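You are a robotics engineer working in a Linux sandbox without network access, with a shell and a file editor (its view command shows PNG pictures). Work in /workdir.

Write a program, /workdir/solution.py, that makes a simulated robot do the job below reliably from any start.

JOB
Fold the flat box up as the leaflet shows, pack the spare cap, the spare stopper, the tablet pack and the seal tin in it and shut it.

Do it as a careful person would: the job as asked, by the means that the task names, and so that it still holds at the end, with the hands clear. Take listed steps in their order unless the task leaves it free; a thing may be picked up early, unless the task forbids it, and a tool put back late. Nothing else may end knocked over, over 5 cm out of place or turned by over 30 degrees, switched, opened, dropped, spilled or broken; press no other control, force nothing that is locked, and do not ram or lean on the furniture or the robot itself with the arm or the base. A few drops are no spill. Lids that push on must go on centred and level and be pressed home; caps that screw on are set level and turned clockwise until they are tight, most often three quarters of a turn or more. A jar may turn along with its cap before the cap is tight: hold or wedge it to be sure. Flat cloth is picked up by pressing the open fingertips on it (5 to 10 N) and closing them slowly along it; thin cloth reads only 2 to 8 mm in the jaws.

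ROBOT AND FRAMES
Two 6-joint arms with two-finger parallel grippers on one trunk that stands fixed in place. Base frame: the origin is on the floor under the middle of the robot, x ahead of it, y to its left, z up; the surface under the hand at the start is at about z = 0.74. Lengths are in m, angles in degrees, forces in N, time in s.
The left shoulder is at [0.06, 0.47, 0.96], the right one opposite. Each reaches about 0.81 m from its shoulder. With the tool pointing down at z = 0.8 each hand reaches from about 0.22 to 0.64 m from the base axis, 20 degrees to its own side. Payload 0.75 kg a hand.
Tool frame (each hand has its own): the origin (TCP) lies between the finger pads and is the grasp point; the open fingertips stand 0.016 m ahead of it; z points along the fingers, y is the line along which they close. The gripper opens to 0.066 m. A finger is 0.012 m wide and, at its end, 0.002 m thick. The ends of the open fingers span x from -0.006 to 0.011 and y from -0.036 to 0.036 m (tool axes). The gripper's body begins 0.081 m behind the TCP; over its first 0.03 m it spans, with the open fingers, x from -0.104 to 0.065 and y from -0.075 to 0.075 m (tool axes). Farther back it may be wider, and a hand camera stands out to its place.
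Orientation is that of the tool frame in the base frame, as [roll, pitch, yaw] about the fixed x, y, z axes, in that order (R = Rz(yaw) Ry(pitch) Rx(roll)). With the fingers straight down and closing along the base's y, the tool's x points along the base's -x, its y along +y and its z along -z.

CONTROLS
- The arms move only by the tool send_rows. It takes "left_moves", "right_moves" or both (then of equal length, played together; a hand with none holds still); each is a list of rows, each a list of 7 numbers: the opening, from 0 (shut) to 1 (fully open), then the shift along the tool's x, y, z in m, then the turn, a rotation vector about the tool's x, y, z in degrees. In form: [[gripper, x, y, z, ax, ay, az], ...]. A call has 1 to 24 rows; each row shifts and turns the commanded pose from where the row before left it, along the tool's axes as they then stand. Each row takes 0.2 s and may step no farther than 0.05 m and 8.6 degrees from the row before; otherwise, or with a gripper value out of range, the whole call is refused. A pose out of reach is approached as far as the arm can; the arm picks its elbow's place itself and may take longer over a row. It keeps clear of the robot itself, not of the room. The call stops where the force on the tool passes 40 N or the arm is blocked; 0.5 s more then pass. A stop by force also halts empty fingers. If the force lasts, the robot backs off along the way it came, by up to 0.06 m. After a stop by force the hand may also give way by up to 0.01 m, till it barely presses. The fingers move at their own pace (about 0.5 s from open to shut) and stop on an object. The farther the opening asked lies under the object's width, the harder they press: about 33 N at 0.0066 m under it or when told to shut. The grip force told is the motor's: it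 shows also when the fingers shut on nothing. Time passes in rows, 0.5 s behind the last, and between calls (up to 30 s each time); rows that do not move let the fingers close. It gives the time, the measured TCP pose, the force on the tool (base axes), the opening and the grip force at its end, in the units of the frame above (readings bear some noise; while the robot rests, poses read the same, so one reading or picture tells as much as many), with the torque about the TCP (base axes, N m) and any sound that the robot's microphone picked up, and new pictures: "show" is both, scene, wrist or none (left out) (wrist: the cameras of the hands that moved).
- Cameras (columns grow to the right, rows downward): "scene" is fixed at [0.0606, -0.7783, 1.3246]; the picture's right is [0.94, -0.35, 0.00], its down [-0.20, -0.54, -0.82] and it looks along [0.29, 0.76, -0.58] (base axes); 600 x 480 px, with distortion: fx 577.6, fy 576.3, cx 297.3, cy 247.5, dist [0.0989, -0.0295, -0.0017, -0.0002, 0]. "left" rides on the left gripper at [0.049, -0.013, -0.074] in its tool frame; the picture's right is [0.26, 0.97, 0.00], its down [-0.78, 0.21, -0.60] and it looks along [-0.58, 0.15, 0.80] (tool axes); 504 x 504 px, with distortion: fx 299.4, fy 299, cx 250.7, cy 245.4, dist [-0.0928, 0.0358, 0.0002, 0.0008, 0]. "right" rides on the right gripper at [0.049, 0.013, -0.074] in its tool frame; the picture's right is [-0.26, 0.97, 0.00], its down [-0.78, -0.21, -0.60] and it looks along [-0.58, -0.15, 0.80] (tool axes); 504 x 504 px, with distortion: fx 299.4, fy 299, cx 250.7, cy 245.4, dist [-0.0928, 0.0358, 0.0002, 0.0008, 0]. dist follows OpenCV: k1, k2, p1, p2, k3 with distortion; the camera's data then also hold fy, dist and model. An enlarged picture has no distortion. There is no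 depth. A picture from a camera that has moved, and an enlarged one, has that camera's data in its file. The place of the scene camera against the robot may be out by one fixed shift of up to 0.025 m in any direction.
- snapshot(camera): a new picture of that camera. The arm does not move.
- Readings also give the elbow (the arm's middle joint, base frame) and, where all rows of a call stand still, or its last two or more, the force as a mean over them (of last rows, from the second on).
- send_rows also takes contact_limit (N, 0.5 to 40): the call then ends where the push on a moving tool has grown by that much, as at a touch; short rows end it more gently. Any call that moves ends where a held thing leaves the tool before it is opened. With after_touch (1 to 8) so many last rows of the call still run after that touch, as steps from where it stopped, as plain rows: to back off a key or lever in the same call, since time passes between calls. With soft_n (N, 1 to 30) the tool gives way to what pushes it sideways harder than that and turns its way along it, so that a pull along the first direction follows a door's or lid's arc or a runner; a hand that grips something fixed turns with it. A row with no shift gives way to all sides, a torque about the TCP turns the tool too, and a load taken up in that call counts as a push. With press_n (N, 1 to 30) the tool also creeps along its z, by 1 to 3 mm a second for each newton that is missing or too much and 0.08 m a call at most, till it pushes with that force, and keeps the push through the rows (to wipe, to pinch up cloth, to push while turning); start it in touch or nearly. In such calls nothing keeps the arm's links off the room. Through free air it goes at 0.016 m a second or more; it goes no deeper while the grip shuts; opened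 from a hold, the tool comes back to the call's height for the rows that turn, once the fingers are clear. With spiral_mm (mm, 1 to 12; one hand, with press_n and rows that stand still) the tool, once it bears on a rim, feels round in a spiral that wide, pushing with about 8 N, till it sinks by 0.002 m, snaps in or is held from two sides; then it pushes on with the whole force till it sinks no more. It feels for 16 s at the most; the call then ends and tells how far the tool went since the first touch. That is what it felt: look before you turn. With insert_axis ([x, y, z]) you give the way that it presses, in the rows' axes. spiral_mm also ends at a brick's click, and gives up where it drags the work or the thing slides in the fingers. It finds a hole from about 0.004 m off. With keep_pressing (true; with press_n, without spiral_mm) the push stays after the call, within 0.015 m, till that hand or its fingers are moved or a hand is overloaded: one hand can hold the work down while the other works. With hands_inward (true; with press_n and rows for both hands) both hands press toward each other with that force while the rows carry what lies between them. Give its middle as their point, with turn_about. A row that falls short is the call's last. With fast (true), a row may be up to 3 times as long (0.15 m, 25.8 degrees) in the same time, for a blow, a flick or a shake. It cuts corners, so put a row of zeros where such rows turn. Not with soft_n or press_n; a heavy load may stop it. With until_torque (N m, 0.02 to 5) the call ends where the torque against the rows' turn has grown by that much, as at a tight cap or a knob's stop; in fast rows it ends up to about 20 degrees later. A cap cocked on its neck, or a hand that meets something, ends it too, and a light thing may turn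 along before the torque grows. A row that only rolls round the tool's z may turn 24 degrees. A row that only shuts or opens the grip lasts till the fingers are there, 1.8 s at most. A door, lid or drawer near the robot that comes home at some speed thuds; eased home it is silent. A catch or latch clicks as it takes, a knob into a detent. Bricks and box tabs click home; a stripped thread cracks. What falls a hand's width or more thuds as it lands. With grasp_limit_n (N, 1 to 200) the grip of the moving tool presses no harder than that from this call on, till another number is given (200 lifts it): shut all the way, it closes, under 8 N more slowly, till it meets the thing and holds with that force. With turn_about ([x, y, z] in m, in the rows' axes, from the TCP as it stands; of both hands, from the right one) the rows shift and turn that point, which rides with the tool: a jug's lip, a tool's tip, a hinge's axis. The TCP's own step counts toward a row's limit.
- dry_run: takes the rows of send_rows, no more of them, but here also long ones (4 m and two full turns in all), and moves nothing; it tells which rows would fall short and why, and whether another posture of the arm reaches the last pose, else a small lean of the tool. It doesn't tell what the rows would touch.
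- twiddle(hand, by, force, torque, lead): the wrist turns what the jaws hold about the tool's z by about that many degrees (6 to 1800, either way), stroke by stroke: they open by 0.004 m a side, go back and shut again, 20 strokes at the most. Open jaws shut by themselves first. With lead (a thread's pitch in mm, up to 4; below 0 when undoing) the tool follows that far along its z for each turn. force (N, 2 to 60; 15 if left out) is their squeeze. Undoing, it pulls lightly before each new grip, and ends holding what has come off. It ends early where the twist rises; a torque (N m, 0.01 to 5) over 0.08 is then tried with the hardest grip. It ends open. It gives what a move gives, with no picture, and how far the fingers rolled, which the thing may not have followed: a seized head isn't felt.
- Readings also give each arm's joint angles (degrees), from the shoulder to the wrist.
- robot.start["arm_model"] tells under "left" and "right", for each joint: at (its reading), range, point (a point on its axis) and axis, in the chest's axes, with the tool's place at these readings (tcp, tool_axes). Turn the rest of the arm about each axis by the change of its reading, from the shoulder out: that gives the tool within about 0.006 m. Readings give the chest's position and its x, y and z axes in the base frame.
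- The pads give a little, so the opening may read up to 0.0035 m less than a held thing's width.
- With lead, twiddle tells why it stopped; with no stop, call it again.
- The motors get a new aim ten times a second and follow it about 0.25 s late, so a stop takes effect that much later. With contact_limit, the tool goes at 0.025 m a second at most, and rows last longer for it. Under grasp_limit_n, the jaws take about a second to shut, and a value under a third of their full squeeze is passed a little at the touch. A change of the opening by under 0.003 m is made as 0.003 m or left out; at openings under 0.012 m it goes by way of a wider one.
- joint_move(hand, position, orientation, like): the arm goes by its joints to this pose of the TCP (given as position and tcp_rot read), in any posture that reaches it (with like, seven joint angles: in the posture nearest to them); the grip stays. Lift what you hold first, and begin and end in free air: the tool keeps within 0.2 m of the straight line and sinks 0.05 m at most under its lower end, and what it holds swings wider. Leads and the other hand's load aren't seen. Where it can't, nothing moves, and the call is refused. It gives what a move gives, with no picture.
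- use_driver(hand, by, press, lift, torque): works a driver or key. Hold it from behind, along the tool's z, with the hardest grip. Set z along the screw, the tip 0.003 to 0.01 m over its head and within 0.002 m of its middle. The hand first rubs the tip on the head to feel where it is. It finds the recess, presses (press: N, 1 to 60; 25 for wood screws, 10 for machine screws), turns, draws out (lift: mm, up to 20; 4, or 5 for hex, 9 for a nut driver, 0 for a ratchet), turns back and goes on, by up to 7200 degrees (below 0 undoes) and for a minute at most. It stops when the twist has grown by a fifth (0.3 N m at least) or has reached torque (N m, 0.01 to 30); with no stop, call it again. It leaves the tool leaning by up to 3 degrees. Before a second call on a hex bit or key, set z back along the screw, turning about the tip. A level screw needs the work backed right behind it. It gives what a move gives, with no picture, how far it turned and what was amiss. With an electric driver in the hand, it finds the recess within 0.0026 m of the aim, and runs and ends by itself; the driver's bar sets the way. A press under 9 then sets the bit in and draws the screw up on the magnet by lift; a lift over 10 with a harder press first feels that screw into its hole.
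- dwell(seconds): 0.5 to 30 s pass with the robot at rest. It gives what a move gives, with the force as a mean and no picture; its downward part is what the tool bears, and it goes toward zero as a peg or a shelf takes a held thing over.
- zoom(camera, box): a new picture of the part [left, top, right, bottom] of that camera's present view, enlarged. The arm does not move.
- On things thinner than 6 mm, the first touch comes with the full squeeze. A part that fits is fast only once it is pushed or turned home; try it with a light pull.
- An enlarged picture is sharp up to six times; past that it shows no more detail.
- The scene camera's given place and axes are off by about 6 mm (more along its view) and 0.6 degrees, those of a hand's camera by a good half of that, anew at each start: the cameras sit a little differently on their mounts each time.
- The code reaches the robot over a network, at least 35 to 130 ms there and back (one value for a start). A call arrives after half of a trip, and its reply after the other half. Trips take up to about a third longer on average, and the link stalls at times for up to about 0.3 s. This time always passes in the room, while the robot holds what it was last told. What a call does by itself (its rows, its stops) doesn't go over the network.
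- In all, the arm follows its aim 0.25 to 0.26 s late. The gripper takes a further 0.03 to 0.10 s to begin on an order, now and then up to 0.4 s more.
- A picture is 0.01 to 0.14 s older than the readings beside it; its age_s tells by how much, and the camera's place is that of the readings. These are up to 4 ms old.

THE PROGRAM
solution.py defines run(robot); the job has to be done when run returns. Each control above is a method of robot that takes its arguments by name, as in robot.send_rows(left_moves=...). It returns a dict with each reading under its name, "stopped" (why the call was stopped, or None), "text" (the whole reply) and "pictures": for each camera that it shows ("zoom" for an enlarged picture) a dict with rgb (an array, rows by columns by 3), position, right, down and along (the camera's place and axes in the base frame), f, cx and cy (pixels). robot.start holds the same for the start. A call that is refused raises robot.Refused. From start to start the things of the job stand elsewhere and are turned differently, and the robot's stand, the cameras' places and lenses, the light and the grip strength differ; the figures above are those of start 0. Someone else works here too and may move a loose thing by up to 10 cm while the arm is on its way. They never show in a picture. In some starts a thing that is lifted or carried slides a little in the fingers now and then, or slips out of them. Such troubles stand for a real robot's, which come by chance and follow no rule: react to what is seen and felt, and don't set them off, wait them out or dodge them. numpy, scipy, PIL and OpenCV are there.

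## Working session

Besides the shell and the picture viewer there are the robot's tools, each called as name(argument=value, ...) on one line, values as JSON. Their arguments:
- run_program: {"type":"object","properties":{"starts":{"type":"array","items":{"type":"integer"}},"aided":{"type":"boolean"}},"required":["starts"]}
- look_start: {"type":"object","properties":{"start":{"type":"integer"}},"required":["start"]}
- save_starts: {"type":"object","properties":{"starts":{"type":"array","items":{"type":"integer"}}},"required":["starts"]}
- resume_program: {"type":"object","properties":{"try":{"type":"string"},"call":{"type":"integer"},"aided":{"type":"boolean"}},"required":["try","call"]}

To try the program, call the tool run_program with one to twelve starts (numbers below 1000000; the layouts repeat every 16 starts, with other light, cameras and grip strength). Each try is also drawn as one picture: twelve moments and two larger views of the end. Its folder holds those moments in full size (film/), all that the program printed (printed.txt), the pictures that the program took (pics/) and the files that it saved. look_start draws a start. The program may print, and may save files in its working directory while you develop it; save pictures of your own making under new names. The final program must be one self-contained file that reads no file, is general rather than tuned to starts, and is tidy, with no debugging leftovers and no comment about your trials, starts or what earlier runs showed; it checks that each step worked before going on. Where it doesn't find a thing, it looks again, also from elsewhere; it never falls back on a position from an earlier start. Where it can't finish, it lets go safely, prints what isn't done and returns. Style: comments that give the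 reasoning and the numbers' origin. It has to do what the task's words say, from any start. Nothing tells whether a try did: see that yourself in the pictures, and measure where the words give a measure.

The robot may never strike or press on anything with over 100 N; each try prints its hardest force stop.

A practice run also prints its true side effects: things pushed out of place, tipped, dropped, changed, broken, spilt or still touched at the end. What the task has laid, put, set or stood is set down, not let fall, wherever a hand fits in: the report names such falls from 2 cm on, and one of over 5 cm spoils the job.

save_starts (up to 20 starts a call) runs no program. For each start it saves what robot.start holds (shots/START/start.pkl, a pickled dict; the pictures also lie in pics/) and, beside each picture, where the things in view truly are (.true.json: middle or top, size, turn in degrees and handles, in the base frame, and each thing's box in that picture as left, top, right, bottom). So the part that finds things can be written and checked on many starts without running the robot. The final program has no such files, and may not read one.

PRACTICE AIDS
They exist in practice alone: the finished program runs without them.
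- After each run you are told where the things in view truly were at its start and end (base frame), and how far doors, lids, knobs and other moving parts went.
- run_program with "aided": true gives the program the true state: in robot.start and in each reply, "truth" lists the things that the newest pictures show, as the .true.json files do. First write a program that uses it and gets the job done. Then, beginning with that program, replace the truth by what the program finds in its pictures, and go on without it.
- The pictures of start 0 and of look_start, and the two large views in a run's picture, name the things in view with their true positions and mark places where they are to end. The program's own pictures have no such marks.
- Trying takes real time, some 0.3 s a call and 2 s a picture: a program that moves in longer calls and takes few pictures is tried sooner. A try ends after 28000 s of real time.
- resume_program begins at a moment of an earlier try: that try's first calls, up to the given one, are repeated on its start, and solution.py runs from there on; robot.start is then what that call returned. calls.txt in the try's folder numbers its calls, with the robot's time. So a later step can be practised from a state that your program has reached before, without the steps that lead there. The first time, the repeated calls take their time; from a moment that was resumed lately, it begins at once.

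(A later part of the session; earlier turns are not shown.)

View /tmp/m.png

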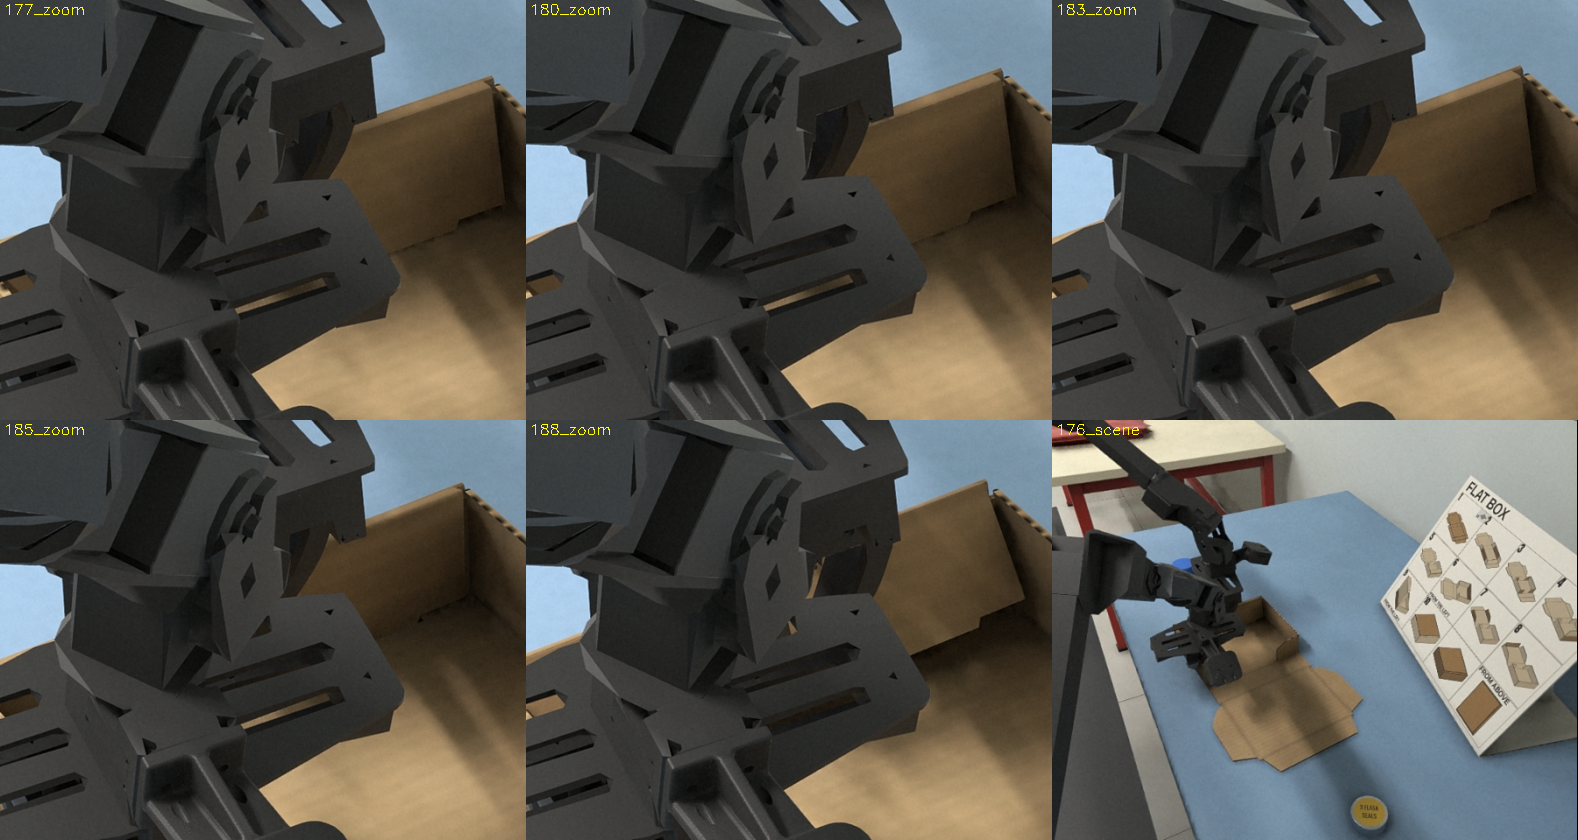

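```bash
cd /workdir; ls dev; wc -l dev/*.py
```

```text
b.sh
blank_rect.png
box.py
cal.pkl
check.py
core.py
dbg.py
errfit.py
errfit2.py
errfit3.py
exp.py
exphead.py
fake.py
flat.py
fold.py
geo0.py
ident.py
ident2.py
ident3.py
kin.py
l.sh
lib0.py
log.txt
mont.py
overview.py
plan_view.py
planv.py
plot.py
poses.pkl
rect.py
stiff.py
t1.py
   47 dev/box.py
   55 dev/check.py
  268 dev/core.py
   30 dev/dbg.py
   39 dev/errfit.py
   42 dev/errfit2.py
   24 dev/errfit3.py
    4 dev/exp.py
   61 dev/exphead.py
   11 dev/fake.py
   70 dev/flat.py
  269 dev/fold.py
   20 dev/geo0.py
   21 dev/ident.py
   22 dev/ident2.py
   21 dev/ident3.py
   15 dev/kin.py
   97 dev/lib0.py
   10 dev/mont.py
   18 dev/overview.py
   16 dev/plan_view.py
    7 dev/planv.py
   19 dev/plot.py
   14 dev/rect.py
   28 dev/stiff.py
    8 dev/t1.py
 1236 total
```

```bash
cd /workdir/dev; cat core.py box.py
```

```text
import cv2
import numpy as np
from scipy.ndimage import gaussian_filter1d, map_coordinates
from scipy.spatial.transform import Rotation

# ----------------------------------------------------------------------------------------------
# Small geometry.  Lengths are in mm throughout, except in the robot's own calls.
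# ----------------------------------------------------------------------------------------------
HANDS = ("left", "right")
TABLE = 740.0
UP = np.array([0.0, 0.0, 1.0])
DOWN = np.diag([-1.0, 1.0, -1.0])
rad, deg = np.radians, np.degrees


def vec(*a):
    return np.array(a, float)


def unit(v):
    v = np.asarray(v, float)
    return v / (np.linalg.norm(v) + 1e-12)


def rot_y(a):
    c, s = np.cos(a), np.sin(a)
    return np.array([[c, 0, s], [0, 1, 0], [-s, 0, c]])


def rot_z(a):
    c, s = np.cos(a), np.sin(a)
    return np.array([[c, -s, 0], [s, c, 0], [0, 0, 1]])


def expm(w):
    return cv2.Rodrigues(np.asarray(w, float))[0]


def logm(R):
    return Rotation.from_matrix(R).as_rotvec()


def tool(z, y):
    """Tool axes with the fingers along z that close as nearly along y as they can."""
    z = unit(z)
    y = unit(y - z * (z @ y))
    return np.column_stack([np.cross(y, z), y, z])


class Trouble(Exception):
    """A step could not be done."""


# ----------------------------------------------------------------------------------------------
# The arms
# ----------------------------------------------------------------------------------------------
# Links as robot.start["arm_model"] gives them with all joints at zero.
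TURNS = (rot_z, rot_y, rot_y, rot_z, rot_y, rot_z)
LINKS = np.array([[0, 0, 0], [59.55, 0, 300], [0, 0, 200], [0, 0, 100], [0, 0, 104.7], [0, 0, 95]])
UPPER, CRANK = np.hypot(59.55, 300), np.arctan2(59.55, 300)
FORE, HAND = 300.0, 199.7
# The joints' ranges less a margin for the lag; the elbow is straight at 11 degrees.
Q_LOW, Q_HIGH = rad([-170, -100, 22, -171, -101, -171]), rad([170, 66, 172, 171, 122, 171])
# Servo gains (N m / rad) and dry friction as a play (degrees) of this kind of arm.
GAIN = vec(70, 265, 250, 55, 70, 15)
PLAY = rad([0.05, 0.78, 0.35, 0.1, 0.15, 0.15])
SAG = rad(0.12)                 # rad per N m of own weight at the shoulder and the elbow
TIP = 16.0                      # fingertips ahead of the TCP
SPAN = 66.0                     # widest opening


def chain(q):
    """Pose of the TCP from the shoulder, and the joints' places and axes."""
    R, p, places, axes = np.eye(3), np.zeros(3), [], []
    for turn, link, a in zip(TURNS, LINKS, q):
        places.append(p)
        axes.append(R[:, 2 if turn is rot_z else 1])
        R = R @ turn(a)
        p = p + R @ link
    return p, R, np.array(places), np.array(axes)


def unchain(p, R, near):
    """Joint angles for a TCP pose from the shoulder, with the wrist's posture nearest to `near`."""
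    w = p - HAND * R[:, 2]
    c = (w @ w - UPPER ** 2 - FORE ** 2) / (2 * UPPER * FORE)
    bend = np.arccos(np.clip(c, -1, 1))
    waist = np.arctan2(w[1], w[0])
    lift = np.arctan2(np.hypot(w[0], w[1]), w[2]) - np.arctan2(FORE * np.sin(bend), UPPER + FORE * np.cos(bend))
    W = (rot_z(waist) @ rot_y(lift + bend)).T @ R
    both = [vec(waist, lift - CRANK, bend + CRANK, np.arctan2(s * W[1, 2], s * W[0, 2]),
                s * np.arccos(np.clip(W[2, 2], -1, 1)), np.arctan2(s * W[2, 1], -s * W[2, 0])) for s in (1, -1)]
    return min(both, key=lambda q: np.abs(q - near).sum())


def within(q):
    return bool((q > Q_LOW).all() and (q < Q_HIGH).all())


def sag(q):
    """How far the arm's own weight (about 0.8, 0.7 and 0.9 kg a link) pulls the joints down."""
    p, R, places, _ = chain(q)
    reach = np.hypot(*np.array([0.68 * places[2], places[3], p - 125 * R[:, 2], places[2]])[:, :2].T) / 1000
    mass = vec(0.8, 0.7, 0.9)
    return SAG * 9.81 * vec(0, mass @ reach[:3], mass[1:] @ (reach[1:3] - reach[3]), 0, 0, 0)


class Pose:
    """Where a hand is to be: a point of the tool (`at`, tool axes) at p, the opening g in mm, and a push in N."""

    def __init__(self, p, R, g, at=(0, 0, TIP), push=(0, 0, 0), lead=1.0):
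        self.p, self.R, self.g, self.lead = np.array(p, float), R, float(g), lead
        self.at, self.push = np.array(at, float), np.array(push, float)

    @property
    def tcp(self):
        return self.p - self.R @ self.at

    def but(self, shift=(0, 0, 0), **changes):
        new = Pose(**{**vars(self), **changes})
        new.p = new.p + shift
        return new

    def toward(self, other, t):
        at = self.at + t * (other.at - self.at)
        return Pose(self.p + t * (other.p - self.p), self.R @ expm(t * logm(self.R.T @ other.R)),
                    self.g + t * (other.g - self.g), at, self.push + t * (other.push - self.push), other.lead)


class Arm:
    """One arm: what its motors read, what it was told, and where its hand truly is."""

    def __init__(self, name, reading):
        self.name = name
        self.side = 1 if name == "left" else -1
        self.shoulder = vec(60, 470 * self.side, 0) + 1000 * np.array(reading["chest position"])
        # Errors that the pictures reveal: 6 joint zeros, the base's shift and tilt, the camera's shift and turn.
        self.errors = np.zeros(17)
        self.q = self.angles(reading)
        self.read(reading)
        # The first command points straight down, at the place that the sagging arm hangs under.
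        self.told = (chain(self.q - sag(self.q))[0], DOWN.copy())
        self.bias, self.slack, self.aim = np.zeros(6), np.zeros(6), self.q.copy()
        self.goal = Pose(*self.true(), SPAN, at=(0, 0, 0))

    def angles(self, reading):
        return rad(np.delete(reading[self.name + "_joint angles"], 2)) * vec(-self.side, 1, 1, -self.side, 1, -self.side)

    def read(self, reading):
        # The pose is read more finely than the joints, so the angles come from it.
        R = Rotation.from_euler("xyz", reading[self.name + "_tcp_rot"], degrees=True).as_matrix()
        rough = self.angles(reading)
        q = unchain(1000 * np.array(reading[self.name + "_position"]) - self.shoulder, R, rough)
        self.q = q if np.abs(q - rough).max() < rad(0.6) else rough
        self.width = 1000 * reading[self.name + "_width"]
        self.force = np.array(reading[self.name + "_contact_force"])

    def true(self, q=None, errors=None):
        """The TCP's true pose for these motor angles."""
        e = self.errors if errors is None else errors
        p, R = chain((self.q if q is None else q) + e[:6])[:2]
        B = expm([e[9], e[10], 0])
        return self.shoulder + e[6:9] + B @ p, B @ R

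    def point(self, at=None):
        p, R = self.true()
        return p + R @ (self.goal.at if at is None else np.asarray(at, float))

    def solve(self, pose, near=None):
        e = self.errors
        B = expm([e[9], e[10], 0])
        near = self.aim if near is None else near
        return unchain(B.T @ (pose.tcp - self.shoulder - e[6:9]), B.T @ pose.R, near + e[:6]) - e[:6]

    def rows(self, q, pose):
        """Rows that bring the motors to q: the command leads by the play, the sag and the wanted push."""
        self.slack = np.clip(self.slack + (q - self.aim) / rad(0.15), -1, 1)
        self.aim = q
        p, R, places, axes = chain(q)
        lever = np.cross(axes, p + R @ pose.at - places) / 1000
        p, R = chain(q + self.bias + PLAY * self.slack * pose.lead - sag(q) + lever @ pose.push / GAIN)[:2]
        p0, R0 = self.told
        self.told = (p, R)
        return p - p0, R0, logm(R0.T @ R)

    def learn(self):
        """In free air, what is left between aim and reading is the command's own offset."""
        self.bias += 0.6 * np.clip(self.aim - self.q, -rad(1.5), rad(1.5)) * (np.abs(self.slack) > 0.9)


class Mover:
    """Plays paths for one or both hands."""

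    def __init__(self, robot):
        self.robot = robot
        self.reading = robot.start
        self.arms = {h: Arm(h, robot.start) for h in HANDS}

    def take(self, reading):
        self.reading = reading
        for arm in self.arms.values():
            arm.read(reading)

    def straight(self, arm, poses, pace):
        """Joint angles along straight lines through the poses, at `pace` mm a row at the most."""
        path, last, q = [], arm.goal, arm.aim
        for pose in poses:
            last = Pose(last.tcp + last.R @ pose.at, last.R, last.g, pose.at, last.push)
            n = max(np.linalg.norm(pose.p - last.p) / pace, deg(np.linalg.norm(logm(last.R.T @ pose.R))) / min(7, pace),
                    np.linalg.norm(pose.push - last.push) / 4, abs(pose.g - last.g) / max(2 * pace, 8), 1)
            n = int(np.ceil(n))
            for i in range(1, n + 1):
                step = last.toward(pose, i / n)
                q = arm.solve(step, q)
                if not within(q):
                    raise Trouble(f"the {arm.name} arm does not reach {step.p.round()} {deg(q).round()}")
                path.append((q, step))
            last = pose
        return path

    def by_joints(self, arm, pose, q=None):
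        """Joint angles on the shortest way in joint space; for free air."""
        q = arm.solve(pose) if q is None else q
        if not within(q):
            raise Trouble(f"the {arm.name} arm does not reach {pose.p.round()}")
        n = int(max(np.linalg.norm(pose.tcp - arm.goal.tcp) / 35, deg(np.abs(q - arm.aim)).max() / 7)) + 1
        return [(arm.aim + (q - arm.aim) * i / n, pose.but(g=arm.goal.g + (pose.g - arm.goal.g) * i / n))
                for i in range(1, n + 1)]

    def play(self, paths, rest=0, **options):
        """Sends the paths, stretched to one length, in as many calls as they need."""
        n = max(len(path) for path in paths.values())
        rows = {h: [] for h in paths}
        for i in range(n + rest):
            steps = {}
            for h, path in paths.items():
                q, pose = path[min((i + 1) * len(path) // n, len(path)) - 1] if (i + 1) * len(path) >= n else (self.arms[h].aim, self.arms[h].goal)
                steps[h] = self.arms[h].rows(q, pose) + (pose.g,)
                self.arms[h].goal = pose
            parts = int(max(max(np.linalg.norm(d) / 48, deg(np.linalg.norm(w)) / 8.4) for d, _, w, _ in steps.values())) + 1
            for h, (d, R, w, g) in steps.items():
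                for k in range(parts):
                    shift = (R @ expm(w * k / parts)).T @ d / parts / 1000
                    rows[h].append([float(x) for x in (np.clip(g / SPAN, 0, 1), *shift, *deg(w / parts))])
        total = len(next(iter(rows.values())))
        for i in range(0, total, 24):
            self.take(self.robot.send_rows(**{h + "_moves": r[i:i + 24] for h, r in rows.items()}, **options))
            if self.reading["stopped"]:
                self.after_stop(paths)
                return False
        return True

    def after_stop(self, hands):
        """A stop drops the rest of the call and leaves the command where the hand is."""
        for h in hands:
            arm = self.arms[h]
            arm.told = chain(arm.q - sag(arm.q))[:2]
            arm.aim, arm.slack, arm.bias = arm.q.copy(), np.zeros(6), np.zeros(6)
            arm.goal = Pose(*arm.true(), arm.goal.g, at=(0, 0, 0))

    def go(self, pace=30, rest=0, free=False, **targets):
        options = {k: targets.pop(k) for k in list(targets) if k not in HANDS}
        paths = {h: self.straight(self.arms[h], t if isinstance(t, list) else [t], pace) for h, t in targets.items()}
        done = self.play(paths, rest, **options)
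        if free and done:
            for h in targets:
                self.arms[h].learn()
        return done

# ----------------------------------------------------------------------------------------------
# The box.  Its frame: origin on the table under the middle of the base, u along the front wall
# (away from the robot), v toward the front wall, z up.  Points of a panel are named by their
# place in the flat blank.
# ----------------------------------------------------------------------------------------------
CARD = 3.0
NEAR, FAR = -1, 1
# Each panel: its parent, the direction that leads away from its crease, the crease's distance from the middle.
CREASES = {"front": ("base", (0, 1), 74.2), "top": ("front", (0, 1), 117.2), "inner": ("top", (0, 1), 124.0),
           "back": ("base", (0, -1), 74.1), "lid": ("back", (0, -1), 117.0), "flap": ("lid", (0, -1), 254.9)}
for _s in (NEAR, FAR):
    CREASES["side", _s] = ("base", (_s, 0), 91.5)
    CREASES["front ear", _s] = (("side", _s), (0, 1), 70.8)
    CREASES["back ear", _s] = (("side", _s), (0, -1), 70.8)
    CREASES["wing", _s] = ("lid", (_s, 0), 86.9)


class Box:
    """Where the box lies and how far each crease is bent (degrees)."""

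    def __init__(self, centre, yaw, angles=()):
        self.centre, self.yaw = vec(centre[0], centre[1], TABLE), float(yaw)
        self.angles = {**dict.fromkeys(CREASES, 0.0), **dict(angles)}

    def bent(self, angles):
        return Box(self.centre, self.yaw, {**self.angles, **dict(angles)})

    def frame(self, panel="base"):
        """(R, t) that takes the flat blank's points of this panel to the robot's base frame."""
        if panel == "base":
            return rot_z(rad(self.yaw)), self.centre
        parent, out, distance = CREASES[panel]
        R, t = self.frame(parent)
        hinge = vec(out[0] * distance, out[1] * distance, CARD / 2)
        turn = expm(rad(self.angles[panel]) * vec(out[1], -out[0], 0))
        return R @ turn, t + R @ (hinge - turn @ hinge)

    def at(self, u, v, z=0.0, panel="base"):
        R, t = self.frame(panel)
        return t + R @ vec(u, v, z)

    def way(self, u, v, z=0.0, panel="base"):
        return self.frame(panel)[0] @ vec(u, v, z)

    def local(self, p):
        return rot_z(rad(self.yaw)).T @ (p - self.centre)
```

```bash
cd /workdir/dev; cat fold.py exp.py exphead.py dbg.py b.sh l.sh
```

```text
# ----------------------------------------------------------------------------------------------
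# Folding
# ----------------------------------------------------------------------------------------------
def other(hand):
    return HANDS[hand == "left"]


class Crease:
    """Axes at one place of a crease: `out` along the unbent panel, `up` off it, `side` along the crease."""

    def __init__(self, box, panel, along, toward):
        parent, out, distance = CREASES[panel]
        place = vec(*out) * distance + along * np.abs(out[::-1])
        self.origin = box.at(*place, CARD / 2, parent)
        self.out, self.up = box.way(*out, 0, parent), box.way(0, 0, 1, parent)
        self.axis = np.cross(self.out, self.up)
        self.side = self.axis * np.sign(self.axis @ toward)

    def at(self, out, up):
        return self.origin + out * self.out + up * self.up

    def turn(self, angle):
        return expm(rad(angle) * self.axis)

    def hand(self, lean_out, lean_side, roll=1):
        """Fingers that close across the crease; returns the axes and which finger (sign of y) is the outer one."""
        z = -(self.up + np.tan(rad(lean_side)) * self.side)
        R = self.turn(-lean_out) @ tool(z, np.cross(z, -roll * self.side))
        return R, np.sign(R[:, 1] @ self.out)


class Folder(Mover):
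    def lift_clear(self, *hands, height=90):
        goals = {}
        for h in hands:
            goal = self.arms[h].goal.but(push=(0, 0, 0), lead=1)
            goals[h] = [goal.but(shift=4 * UP), goal.but(shift=max(TABLE + height - goal.p[2], 5) * UP)]
        self.go(pace=20, **goals)

    def hover(self, **poses):
        """Through free air, by the joints, to poses that are clear of everything."""
        self.play({h: self.by_joints(self.arms[h], p) for h, p in poses.items()})
        for h in poses:
            self.arms[h].learn()

    def stand_by(self, *hands):
        self.hover(**{h: Pose(vec(330, 300 * self.arms[h].side, TABLE + 150), rot_z(rad(-30 * self.arms[h].side)) @ DOWN, SPAN) for h in hands})

    def holder(self, hand, u, v, panel="base", lean=38, g=30):
        """The pose in which a hand pins a flat panel, leaning to its own side to leave room for the other."""
        own = self.box.way(0, self.arms[hand].side)
        z = -(UP + np.tan(rad(lean)) * own)
        return Pose(self.box.at(u, v, CARD + 6 * np.sin(rad(lean)), panel), tool(z, np.cross(z, -own)), g)

    def pin(self, hand, pose, force=24):
        self.hover(**{hand: pose.but(shift=80 * UP)})
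        self.go(**{hand: pose.but(shift=15 * UP)}, free=True)
        self.go(**{hand: [pose, pose.but(push=-force * UP, lead=0)]}, pace=6)

    def crease(self, hand, panel, along):
        return Crease(self.box, panel, along, self.box.way(*self.arms[hand].side * vec(0.01, 1)))

    def pinch_up(self, hand, panel, along, width, tilts=(14, 26), leans=(12, 2), span=62):
        c = self.crease(hand, panel, along)
        foot = c.at(width + 5 - span, 2.5)

        def pose(tilt, g, press=0, share=0, up=0, gap=span):
            R, outer = c.hand(0, np.interp(tilt, (5, 30), leans), -1)
            turned = c.turn(tilt) @ R
            at = vec(0, -outer * gap * (0.5 - share), TIP)
            return Pose(foot + up * UP + turned[:, 1] * outer * gap * share, turned, g, at, -press * UP, press == 0)

        self.hover(**{hand: pose(-4, span, up=80)})
        self.go(**{hand: pose(-4, span, up=15)}, free=True)
        self.go(**{hand: pose(-4, span, up=2)}, pace=5)
        for tilt in tilts:
            self.go(**{hand: pose(-4, span, 24, 0.25)}, pace=6)
            self.note("down")
            self.go(**{hand: pose(-4, span - 12, 24, 0.25, gap=span - 6)}, pace=50, grasp_limit_n=12)
            self.note("shut")
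            gap = self.arms[hand].width
            self.arms[hand].goal.g = gap - 6
            self.go(**{hand: pose(tilt, gap - 6, 22, gap=gap)}, pace=3, grasp_limit_n=20)
            self.note(tilt)
            self.robot.dwell(seconds=2)
            self.note("held")
            self.go(**{hand: pose(tilt - 4, span, 16)}, pace=50)
            self.note("open")
        self.go(**{hand: [pose(10, SPAN, 0, up=10).but(shift=8 * c.out), pose(0, SPAN, up=80).but(shift=8 * c.out)]}, pace=15)

    def push_over(self, hand, panel, along, width, top, lean_out=8, lean_side=20):
        c = self.crease(hand, panel, along)
        R, outer = c.hand(lean_out, lean_side)
        rest = 6 * np.sin(rad(lean_side))
        held = self.arms[other(hand)].goal
        first = self.box.angles[panel]
        tip = lambda out, up, push=(0, 0, 0): Pose(c.at(out, up + rest), R, SPAN, (0, outer * SPAN / 2, TIP), push)
        edge = width * np.cos(rad(first))
        self.hover(**{hand: tip(edge + 9, 80)})
        self.go(**{hand: tip(edge + 9, 4)}, pace=15, free=True)

        def arc(a):
            push = c.turn(a) @ (5 * c.up - np.interp(a, (30, 65), (6, 0)) * c.out)
            under = np.interp(a, (30, 90), (max(width * np.sin(rad(first)) - 4, 6), 11))
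            a = rad(a)
            if a < np.pi / 2:
                return tip(width * np.cos(a) + 1.5, width * np.sin(a) - under, push)
            return tip((width - under) * np.cos(a) + 1.5 * np.sin(a), (width - under) * np.sin(a) - 1.5 * np.cos(a), push)

        def play(poses, pace):
            self.go(**{hand: poses, other(hand): [held.but(push=held.push - 0.7 * p.push * vec(1, 1, 0)) for p in poses]}, pace=pace)

        play([arc(first).but(push=(0, 0, 0)), arc(first).but(push=-7 * c.out)], 5)
        self.note("edge")
        play([arc(a) for a in np.linspace(first, 60, 4)], 4)
        self.note("60")
        play([arc(a) for a in np.linspace(60, top, 8)], 5)
        self.note("top")
        self.robot.dwell(seconds=4)
        self.note("held")
        play([arc(a).but(push=(0, 0, 0)) for a in np.linspace(top, 0.59 * top - 12, 5)], 8)
        self.lift_clear(hand)
        self.box = self.box.bent({panel: 0.59 * top})

    def drag(self, centre, yaw):
        """Both hands press on the blank, far apart, and slide it."""
        spots = {"left": (0, 20), "right": (0, -165)}
        goal = Box(centre, yaw, self.box.angles)
        start = self.box
        poses = {h: self.holder(h, *spots[h], lean=25) for h in HANDS}
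        self.go(**{h: p.but(shift=40 * UP) for h, p in poses.items()}, free=True)
        self.go(**{h: [p, p.but(push=-11 * UP, lead=0)] for h, p in poses.items()}, pace=8)
        for _ in range(2):
            self.box = goal
            ends = {h: self.holder(h, *spots[h], lean=25) for h in HANDS}
            self.go(**{h: p.but(push=-11 * UP + 3.5 * unit(p.p - poses[h].p), lead=0) for h, p in ends.items()}, pace=8)
            self.note("dragged")
            break
        self.go(**{h: p.but(push=-8 * UP, lead=0) for h, p in ends.items()}, pace=8)
        self.lift_clear(*HANDS)

    def grasp_axes(self, hand, p, across=None):
        """The most upright hand that reaches p, leaning toward its shoulder if it has to."""
        arm = self.arms[hand]
        back = unit((arm.shoulder - p) * vec(1, 1, 0))
        for lean in range(0, 50, 5):
            y = np.cross(UP, back) if across is None else across
            R = tool(-(UP + np.tan(rad(lean)) * (back - y * (y @ back))), y)
            R = min((R, R * vec(-1, -1, 1)), key=lambda R: abs(arm.solve(Pose(p, R, 0))[5]))
            if all(within(q) and q[2] > rad(35) for q in (arm.solve(Pose(p + up * UP, R, 0)) for up in (0, 70))):
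                return R
        raise Trouble("out of reach")

    def shift_item(self, hand, source, target, width, across=None):
        R = self.grasp_axes(hand, source, across)
        pose = Pose(source, R, SPAN)
        self.go(**{hand: pose.but(shift=70 * UP)}, free=True)
        self.go(**{hand: pose}, pace=12)
        self.go(**{hand: pose.but(g=0)}, pace=50, grasp_limit_n=10)
        self.note("gripped")
        there = Pose(target, R, 0)
        self.go(**{hand: [pose.but(shift=40 * UP, g=0), there.but(shift=40 * UP), there]}, pace=15)
        self.go(**{hand: there.but(g=SPAN)}, pace=50)
        self.lift_clear(hand)

    def fold_ear(self, hand, ear, top=145, lean=15, radius=36):
        """The shut fingers sweep round the ear's crease like a peg."""
        c = self.crease(hand, ear, ear[1] * 126)
        own = self.box.way(-0.3, self.arms[hand].side)
        z = -(UP + np.tan(rad(lean)) * unit(own))
        R = tool(z, np.cross(z, self.box.way(0, self.arms[hand].side)))

        def peg(a, off=9.5, push=0):
            T = c.turn(a)
            return Pose(c.origin + T @ (radius * c.out - off * c.up), R, 0, (0, 0, TIP - 12), T @ c.up * push)

        first = self.box.angles[ear]
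        self.hover(**{hand: peg(first, 20).but(shift=55 * UP)})
        self.go(**{hand: peg(first, 20)}, pace=15, free=True)
        self.go(**{hand: [peg(a, push=1.5) for a in np.linspace(first, top, 11)]}, pace=7)
        self.note("top")
        self.robot.dwell(seconds=4)
        self.note("held")
        self.go(**{hand: [peg(a) for a in np.linspace(top, 0.59 * top - 15, 5)]}, pace=10)
        self.lift_clear(hand)
        self.box = self.box.bent({ear: 0.59 * top})

    def on_inner(self, angles, g=0, lean=45, force=0, radius=33, off=1.5, finger=-1):
        """The left hand's inner fingertip on the inner wall's outer face, for these angles of the three creases."""
        box = self.box.bent(zip(("front", "top", "inner"), angles))
        R = tool(-(UP + np.tan(rad(lean)) * box.way(0, 1)), box.way(0, 1))
        return Pose(box.at(0, 124 + radius, CARD / 2 - off, "inner"), R, g, (0, finger * g / 2 - 1, TIP), force * box.way(0, 0, 1, "inner"))

    def against(self, hand, poses, pace, share=0.7, **options):
        """Moves one hand while the other, which pins the box, leans against its push."""
        held = self.arms[other(hand)].goal
        down = held.push * UP
        self.go(**{hand: poses, other(hand): [held.but(push=down - share * p.push * vec(1, 1, 0)) for p in poses]}, pace=pace, **options)

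    def clamp_side(self):
        """The right hand clamps the near side upright, its inner fingertip pinning the base."""
        c = self.crease("right", ("side", NEAR), -12)
        R, outer = c.hand(-3, 20)
        tip = lambda g, up, press=0: Pose(c.at(-4.5, up + 3.5), R, g, (0, -outer * g / 2, TIP), -press * UP, press == 0)
        self.hover(right=tip(44, 90).but(shift=-8 * c.out))
        self.go(right=[tip(44, 45).but(shift=-8 * c.out), tip(44, 8).but(shift=-2 * c.out)], pace=15, free=True)
        self.go(right=[tip(44, 0), tip(44, 0, 20)], pace=6)
        self.note("pressed")
        self.go(right=[tip(g, 0, 20) for g in (36, 28, 20, 12, 4, 0)], pace=8, grasp_limit_n=20)
        self.note("clamped")

    def roll_front(self):
        outer = lambda angles, lean, force=0, **more: self.on_inner(angles, 36, lean, force, finger=1, **more)
        start = outer((0, 0, 0), 48, radius=50)
        self.hover(left=start.but(shift=80 * UP))
        self.go(left=start.but(shift=12 * UP), free=True)
        self.go(left=[start.but(shift=UP), outer((0, 0, 0), 48, 0, radius=34).but(shift=UP)], pace=5)
        self.note("under")
        for steps in ((((3, 14, 8), 48, 2), ((12, 20, 12), 48, 3), ((25, 22, 13), 45, 3)),
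                      (((40, 22, 13), 40, 3), ((55, 22, 13), 35, 3)),
                      (((70, 22, 13), 30, 3), ((88, 24, 14), 30, 4)),
                      (((89, 40, 17), 30, 6), ((89, 55, 18), 30, 6)),
                      (((89, 75, 20), 30, 6),)):
            self.against("left", [outer(*s) for s in steps], 6, 0.5)
            self.note(steps[-1])
        self.robot.dwell(seconds=2)
        self.against("left", [outer(a, 30) for a in ((85, 60, 15), (65, 48, 10), (45, 38, 6))], 10)
        self.note("back")
        self.go(left=self.arms["left"].goal.but(shift=self.box.way(0, 15, 30)))
        self.look(False)
        first = [self.box.angles[k] for k in ("front", "top", "inner")]
        self.go(left=[self.on_inner(first, 36, 25, off=15).but(shift=20 * UP), self.on_inner(first, 36, 25, off=10)], pace=15)
        for steps in (((first, 36, 25, 0), ((70, 55, 13), 40, 20, 3), ((88, 65, 17), 45, 15, 5)),
                      (((89, 75, 20), 45, 10, 6),),
                      (((89, 92, 28), 44, 6, 7),),
                      ):
            self.against("left", [self.on_inner(*s) for s in steps], 5, 0.5, grasp_limit_n=12)
            self.note(steps[-1])
        self.mark("hooked")
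        self.tuck()

    def tuck(self):
        def step(angles, g, out, down, lean=0):
            p = self.on_inner(angles, g, lean)
            self.against("left", [p.but(push=self.box.way(0, out, -down), lead=0)], 4, 0.6, grasp_limit_n=20)
            self.note((angles, g, out, down))
        step((89, 92, 45), 37, 4, 9)
        step((90, 92, 60), 30, 5, 9)
        step((90, 92, 72), 26, 7, 9)
        self.close_up()
        step((90, 92, 82), 24, 9, 10)
        step((90, 90, 90), 22, 10, 12)
        self.close_up()
        step((90, 90, 90), 22, 13, 16)
        self.robot.dwell(seconds=2)
        self.note("waited")
        self.close_up()
        p = self.on_inner((90, 90, 90), 10, 0)
        self.against("left", [p.but(g=0, push=-10 * UP, lead=0)], 50)
        self.note("pinched")
        self.close_up()
        self.go(left=self.arms["left"].goal.but(g=40, push=(0, 0, 0)), pace=50)
        self.note("opened")
        self.robot.dwell(seconds=3)
        self.note("waited")
        self.close_up()
        self.lift_clear("left")
        self.box = self.box.bent({"front": 90, "top": 90, "inner": 90})
def main(robot):
    m=Dev(robot); m.restore(); m.look(); m.note('start')
    m.tuck()
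    m.stand_by('left'); m.note('end',True)
CAL={4:{'left':np.r_[rad([0.93,0.64,0.45,-3.39,-0.79,0.79]),1.15,4.14,-.38,rad([-.77,-.47]),[0]*6],'right':np.r_[rad([-0.61,-0.75,-0.37,1.54,0.23,2.65]),.56,1.3,-.22,rad([-.07,1.08]),[0]*6]}}
def run(robot):
    robot=Spy(robot)
    try: main(robot)
    except Quit: pass
    except Exception:
        import traceback; log(traceback.format_exc()[-900:])
    finally: robot.save()
TN={'front wall':'front','wall top':'top','inner wall':'inner','back wall':'back','lid':'lid','lid flap':'flap'}
for _s,_n in((FAR,'left'),(NEAR,'right')):
    TN.update({_n+' side':('side',_s),_n+' front ear':('front ear',_s),_n+' back ear':('back ear',_s),_n+' lid wing':('wing',_s)})
def true_box(r,old=None):
    T=truth(r); b=T.get('flat box')
    ang=dict(old.angles) if old else {}
    ang.update({TN[n]:t['now'] for n,t in T.items() if n in TN})
    return Box(vec(*b['centre'])*1000,b['yaw']%360-180,ang) if b else old.bent(ang)
FAKE=False
class Dev(Folder):
    def __init__(s,robot):
        super().__init__(robot); s.shown={}
        for h in HANDS:
            s.arms[h].errors=CAL[4][h]; s.arms[h].goal=Pose(*s.arms[h].true(),66,at=(0,0,0))
        s.box=true_box(robot.start) if not FAKE else FAKE
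    def play(s,paths,rest=0,**kw):
        if FAKE:
            t=check_paths(s,paths)
            if t: log('   CLEAR',sys._getframe(2).f_code.co_name,sys._getframe(2).f_lineno,t)
            for h,p in paths.items(): s.arms[h].aim=s.arms[h].q=p[-1][0]; s.arms[h].goal=p[-1][1]
            return True
        return super().play(paths,rest,**kw)
    def look(s,pic=True):
        if FAKE: return
        if pic: s.robot.snapshot(camera='scene')
        s.box=true_box(s.robot.rec[-1],s.box)
    def note(s,t,pic=False):
        if FAKE: return log(t)
        if pic: s.robot.snapshot(camera='scene')
        r=s.robot.rec[-1]; b=true_box(r,s.box); a=b.angles
        ch=' '.join(f"{k if isinstance(k,str) else k[0].replace(' ear','E')+'NxF'[k[1]+1]}={v:.0f}" for k,v in a.items() if abs(v-s.shown.get(k,0))>=1.5)
        s.shown.update({k:v for k,v in a.items() if abs(v-s.shown.get(k,0))>=1.5})
        f=lambda v:','.join(f'{x:.0f}' for x in v); W=s.box.frame()[0].T
        log(s.robot.n,t,'|',ch,'| box',f(b.centre[:2]),f'{b.yaw:.0f}','t',truth(r).get('flat box',{}).get('tilt'),'|',' '.join(f"{h[0]} {f(s.box.local(k.point()))} e {f(W@(k.point()-k.goal.p))} F {f(W@k.force)} w{k.width:.0f}" for h,k in s.arms.items()))
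    def close_up(s,at=(0,66,15),half=50):
        if FAKE: return
        c=s.__dict__.setdefault('scam',None) or {k:v for k,v in s.robot.snapshot(camera='scene')['pictures']['scene'].items() if k!='rgb'}; s.scam=c
        X=(s.box.at(*at)/1000-c['position'])@np.array([c['right'],c['down'],c['along']]).T
        u,v=c['cx']+c['f']*X[0]/X[2],c['cy']+c['f']*X[1]/X[2]
        s.robot.zoom(camera='scene',box=[int(u-half),int(v-half*.8),int(u+half),int(v+half*.8)])
    def mark(s,name):
        if FAKE: return
        st={k:v for k,v in vars(s).items() if k not in('robot','reading')}
        st['arms']={h:{**vars(a),'goal':vars(a.goal)} for h,a in s.arms.items()}; st['box']=vars(s.box)
        pickle.dump((s.robot.n,st),open(f'mark_{name}.pkl','wb')); log('MARK',name,s.robot.n)
    def restore(s):
        import base64
        s.robot.n,st=pickle.loads(base64.b64decode(STATE))
        for h,a in st.pop('arms').items():
            vars(s.arms[h]).update(a); s.arms[h].goal=Pose(**a['goal'])
        b=st.pop('box'); vars(s).update(st); s.box=Box(b['centre'],b['yaw'],b['angles'])
import sys
STATE=None

# ---- development only
import pickle
_LOG = []
def log(*a):
    if not _LOG: _LOG.append(open('log.txt', 'w'))
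    print(*a, file=_LOG[0], flush=True)
np.set_printoptions(precision=1, suppress=True, linewidth=170)
def truth(r): return {t['name'].replace('flat box ', ''): t for t in r.get('truth', [])}
def angles(r):
    T = truth(r)
    return ' '.join(f"{''.join(w[0] for w in n.split())}={t['now']:.0f}" for n, t in sorted(T.items()) if 'now' in t and abs(t['now']) >= .5) + (f"  box {T['flat box']['centre']} {T['flat box']['yaw']} tilt {T['flat box']['tilt']}" if 'flat box' in T else '')
MAXSTOPS = 0
class Quit(BaseException): pass
class Spy:
    def __init__(s, robot): s._r = robot; s.start = robot.start; s.Refused = robot.Refused; s.n = 0; s.rec = []; s.keep('start', {}, robot.start)
    def keep(s, name, kw, r):
        d = {k: v for k, v in r.items() if k not in ('pictures', 'text')}; d['call'] = name; d['n'] = s.n; d['kw'] = kw
        d['pics'] = {c: {k: v for k, v in p.items() if k != 'rgb'} for c, p in r.get('pictures', {}).items()}; s.rec.append(d)
    def __getattr__(s, name):
        def f(**kw):
            r = getattr(s._r, name)(**kw); s.n += 1; s.keep(name, kw, r)
            if r.get('stopped'):
                log('   STOP', s.n, r['stopped'][:110]); s.stops = s.__dict__.get('stops', 0) + 1
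                if s.stops > MAXSTOPS: raise Quit()
            for k in r:
                if 'sound' in k or 'heard' in k: log('   SOUND', s.n, k, r[k])
            return r
        return f
    def save(s): pickle.dump(s.rec, open('rec.pkl', 'wb'))
#!/bin/bash
# b.sh [markfile]: build the experiment, and run it on the fake robot with -f
cd /workdir/dev
cat core.py box.py fold.py dbg.py check.py exphead.py > ../solution.py
[ -n "$1" ] && echo "STATE='$(base64 -w0 $1)'" >> ../solution.py
cat exp.py >> ../solution.py
#!/bin/bash
d=$(ls -d /workdir/runs/* | tail -1); p=${d%_start*}; for r in ${p}_*; do echo "== $r"; cat $r/log.txt; done
```

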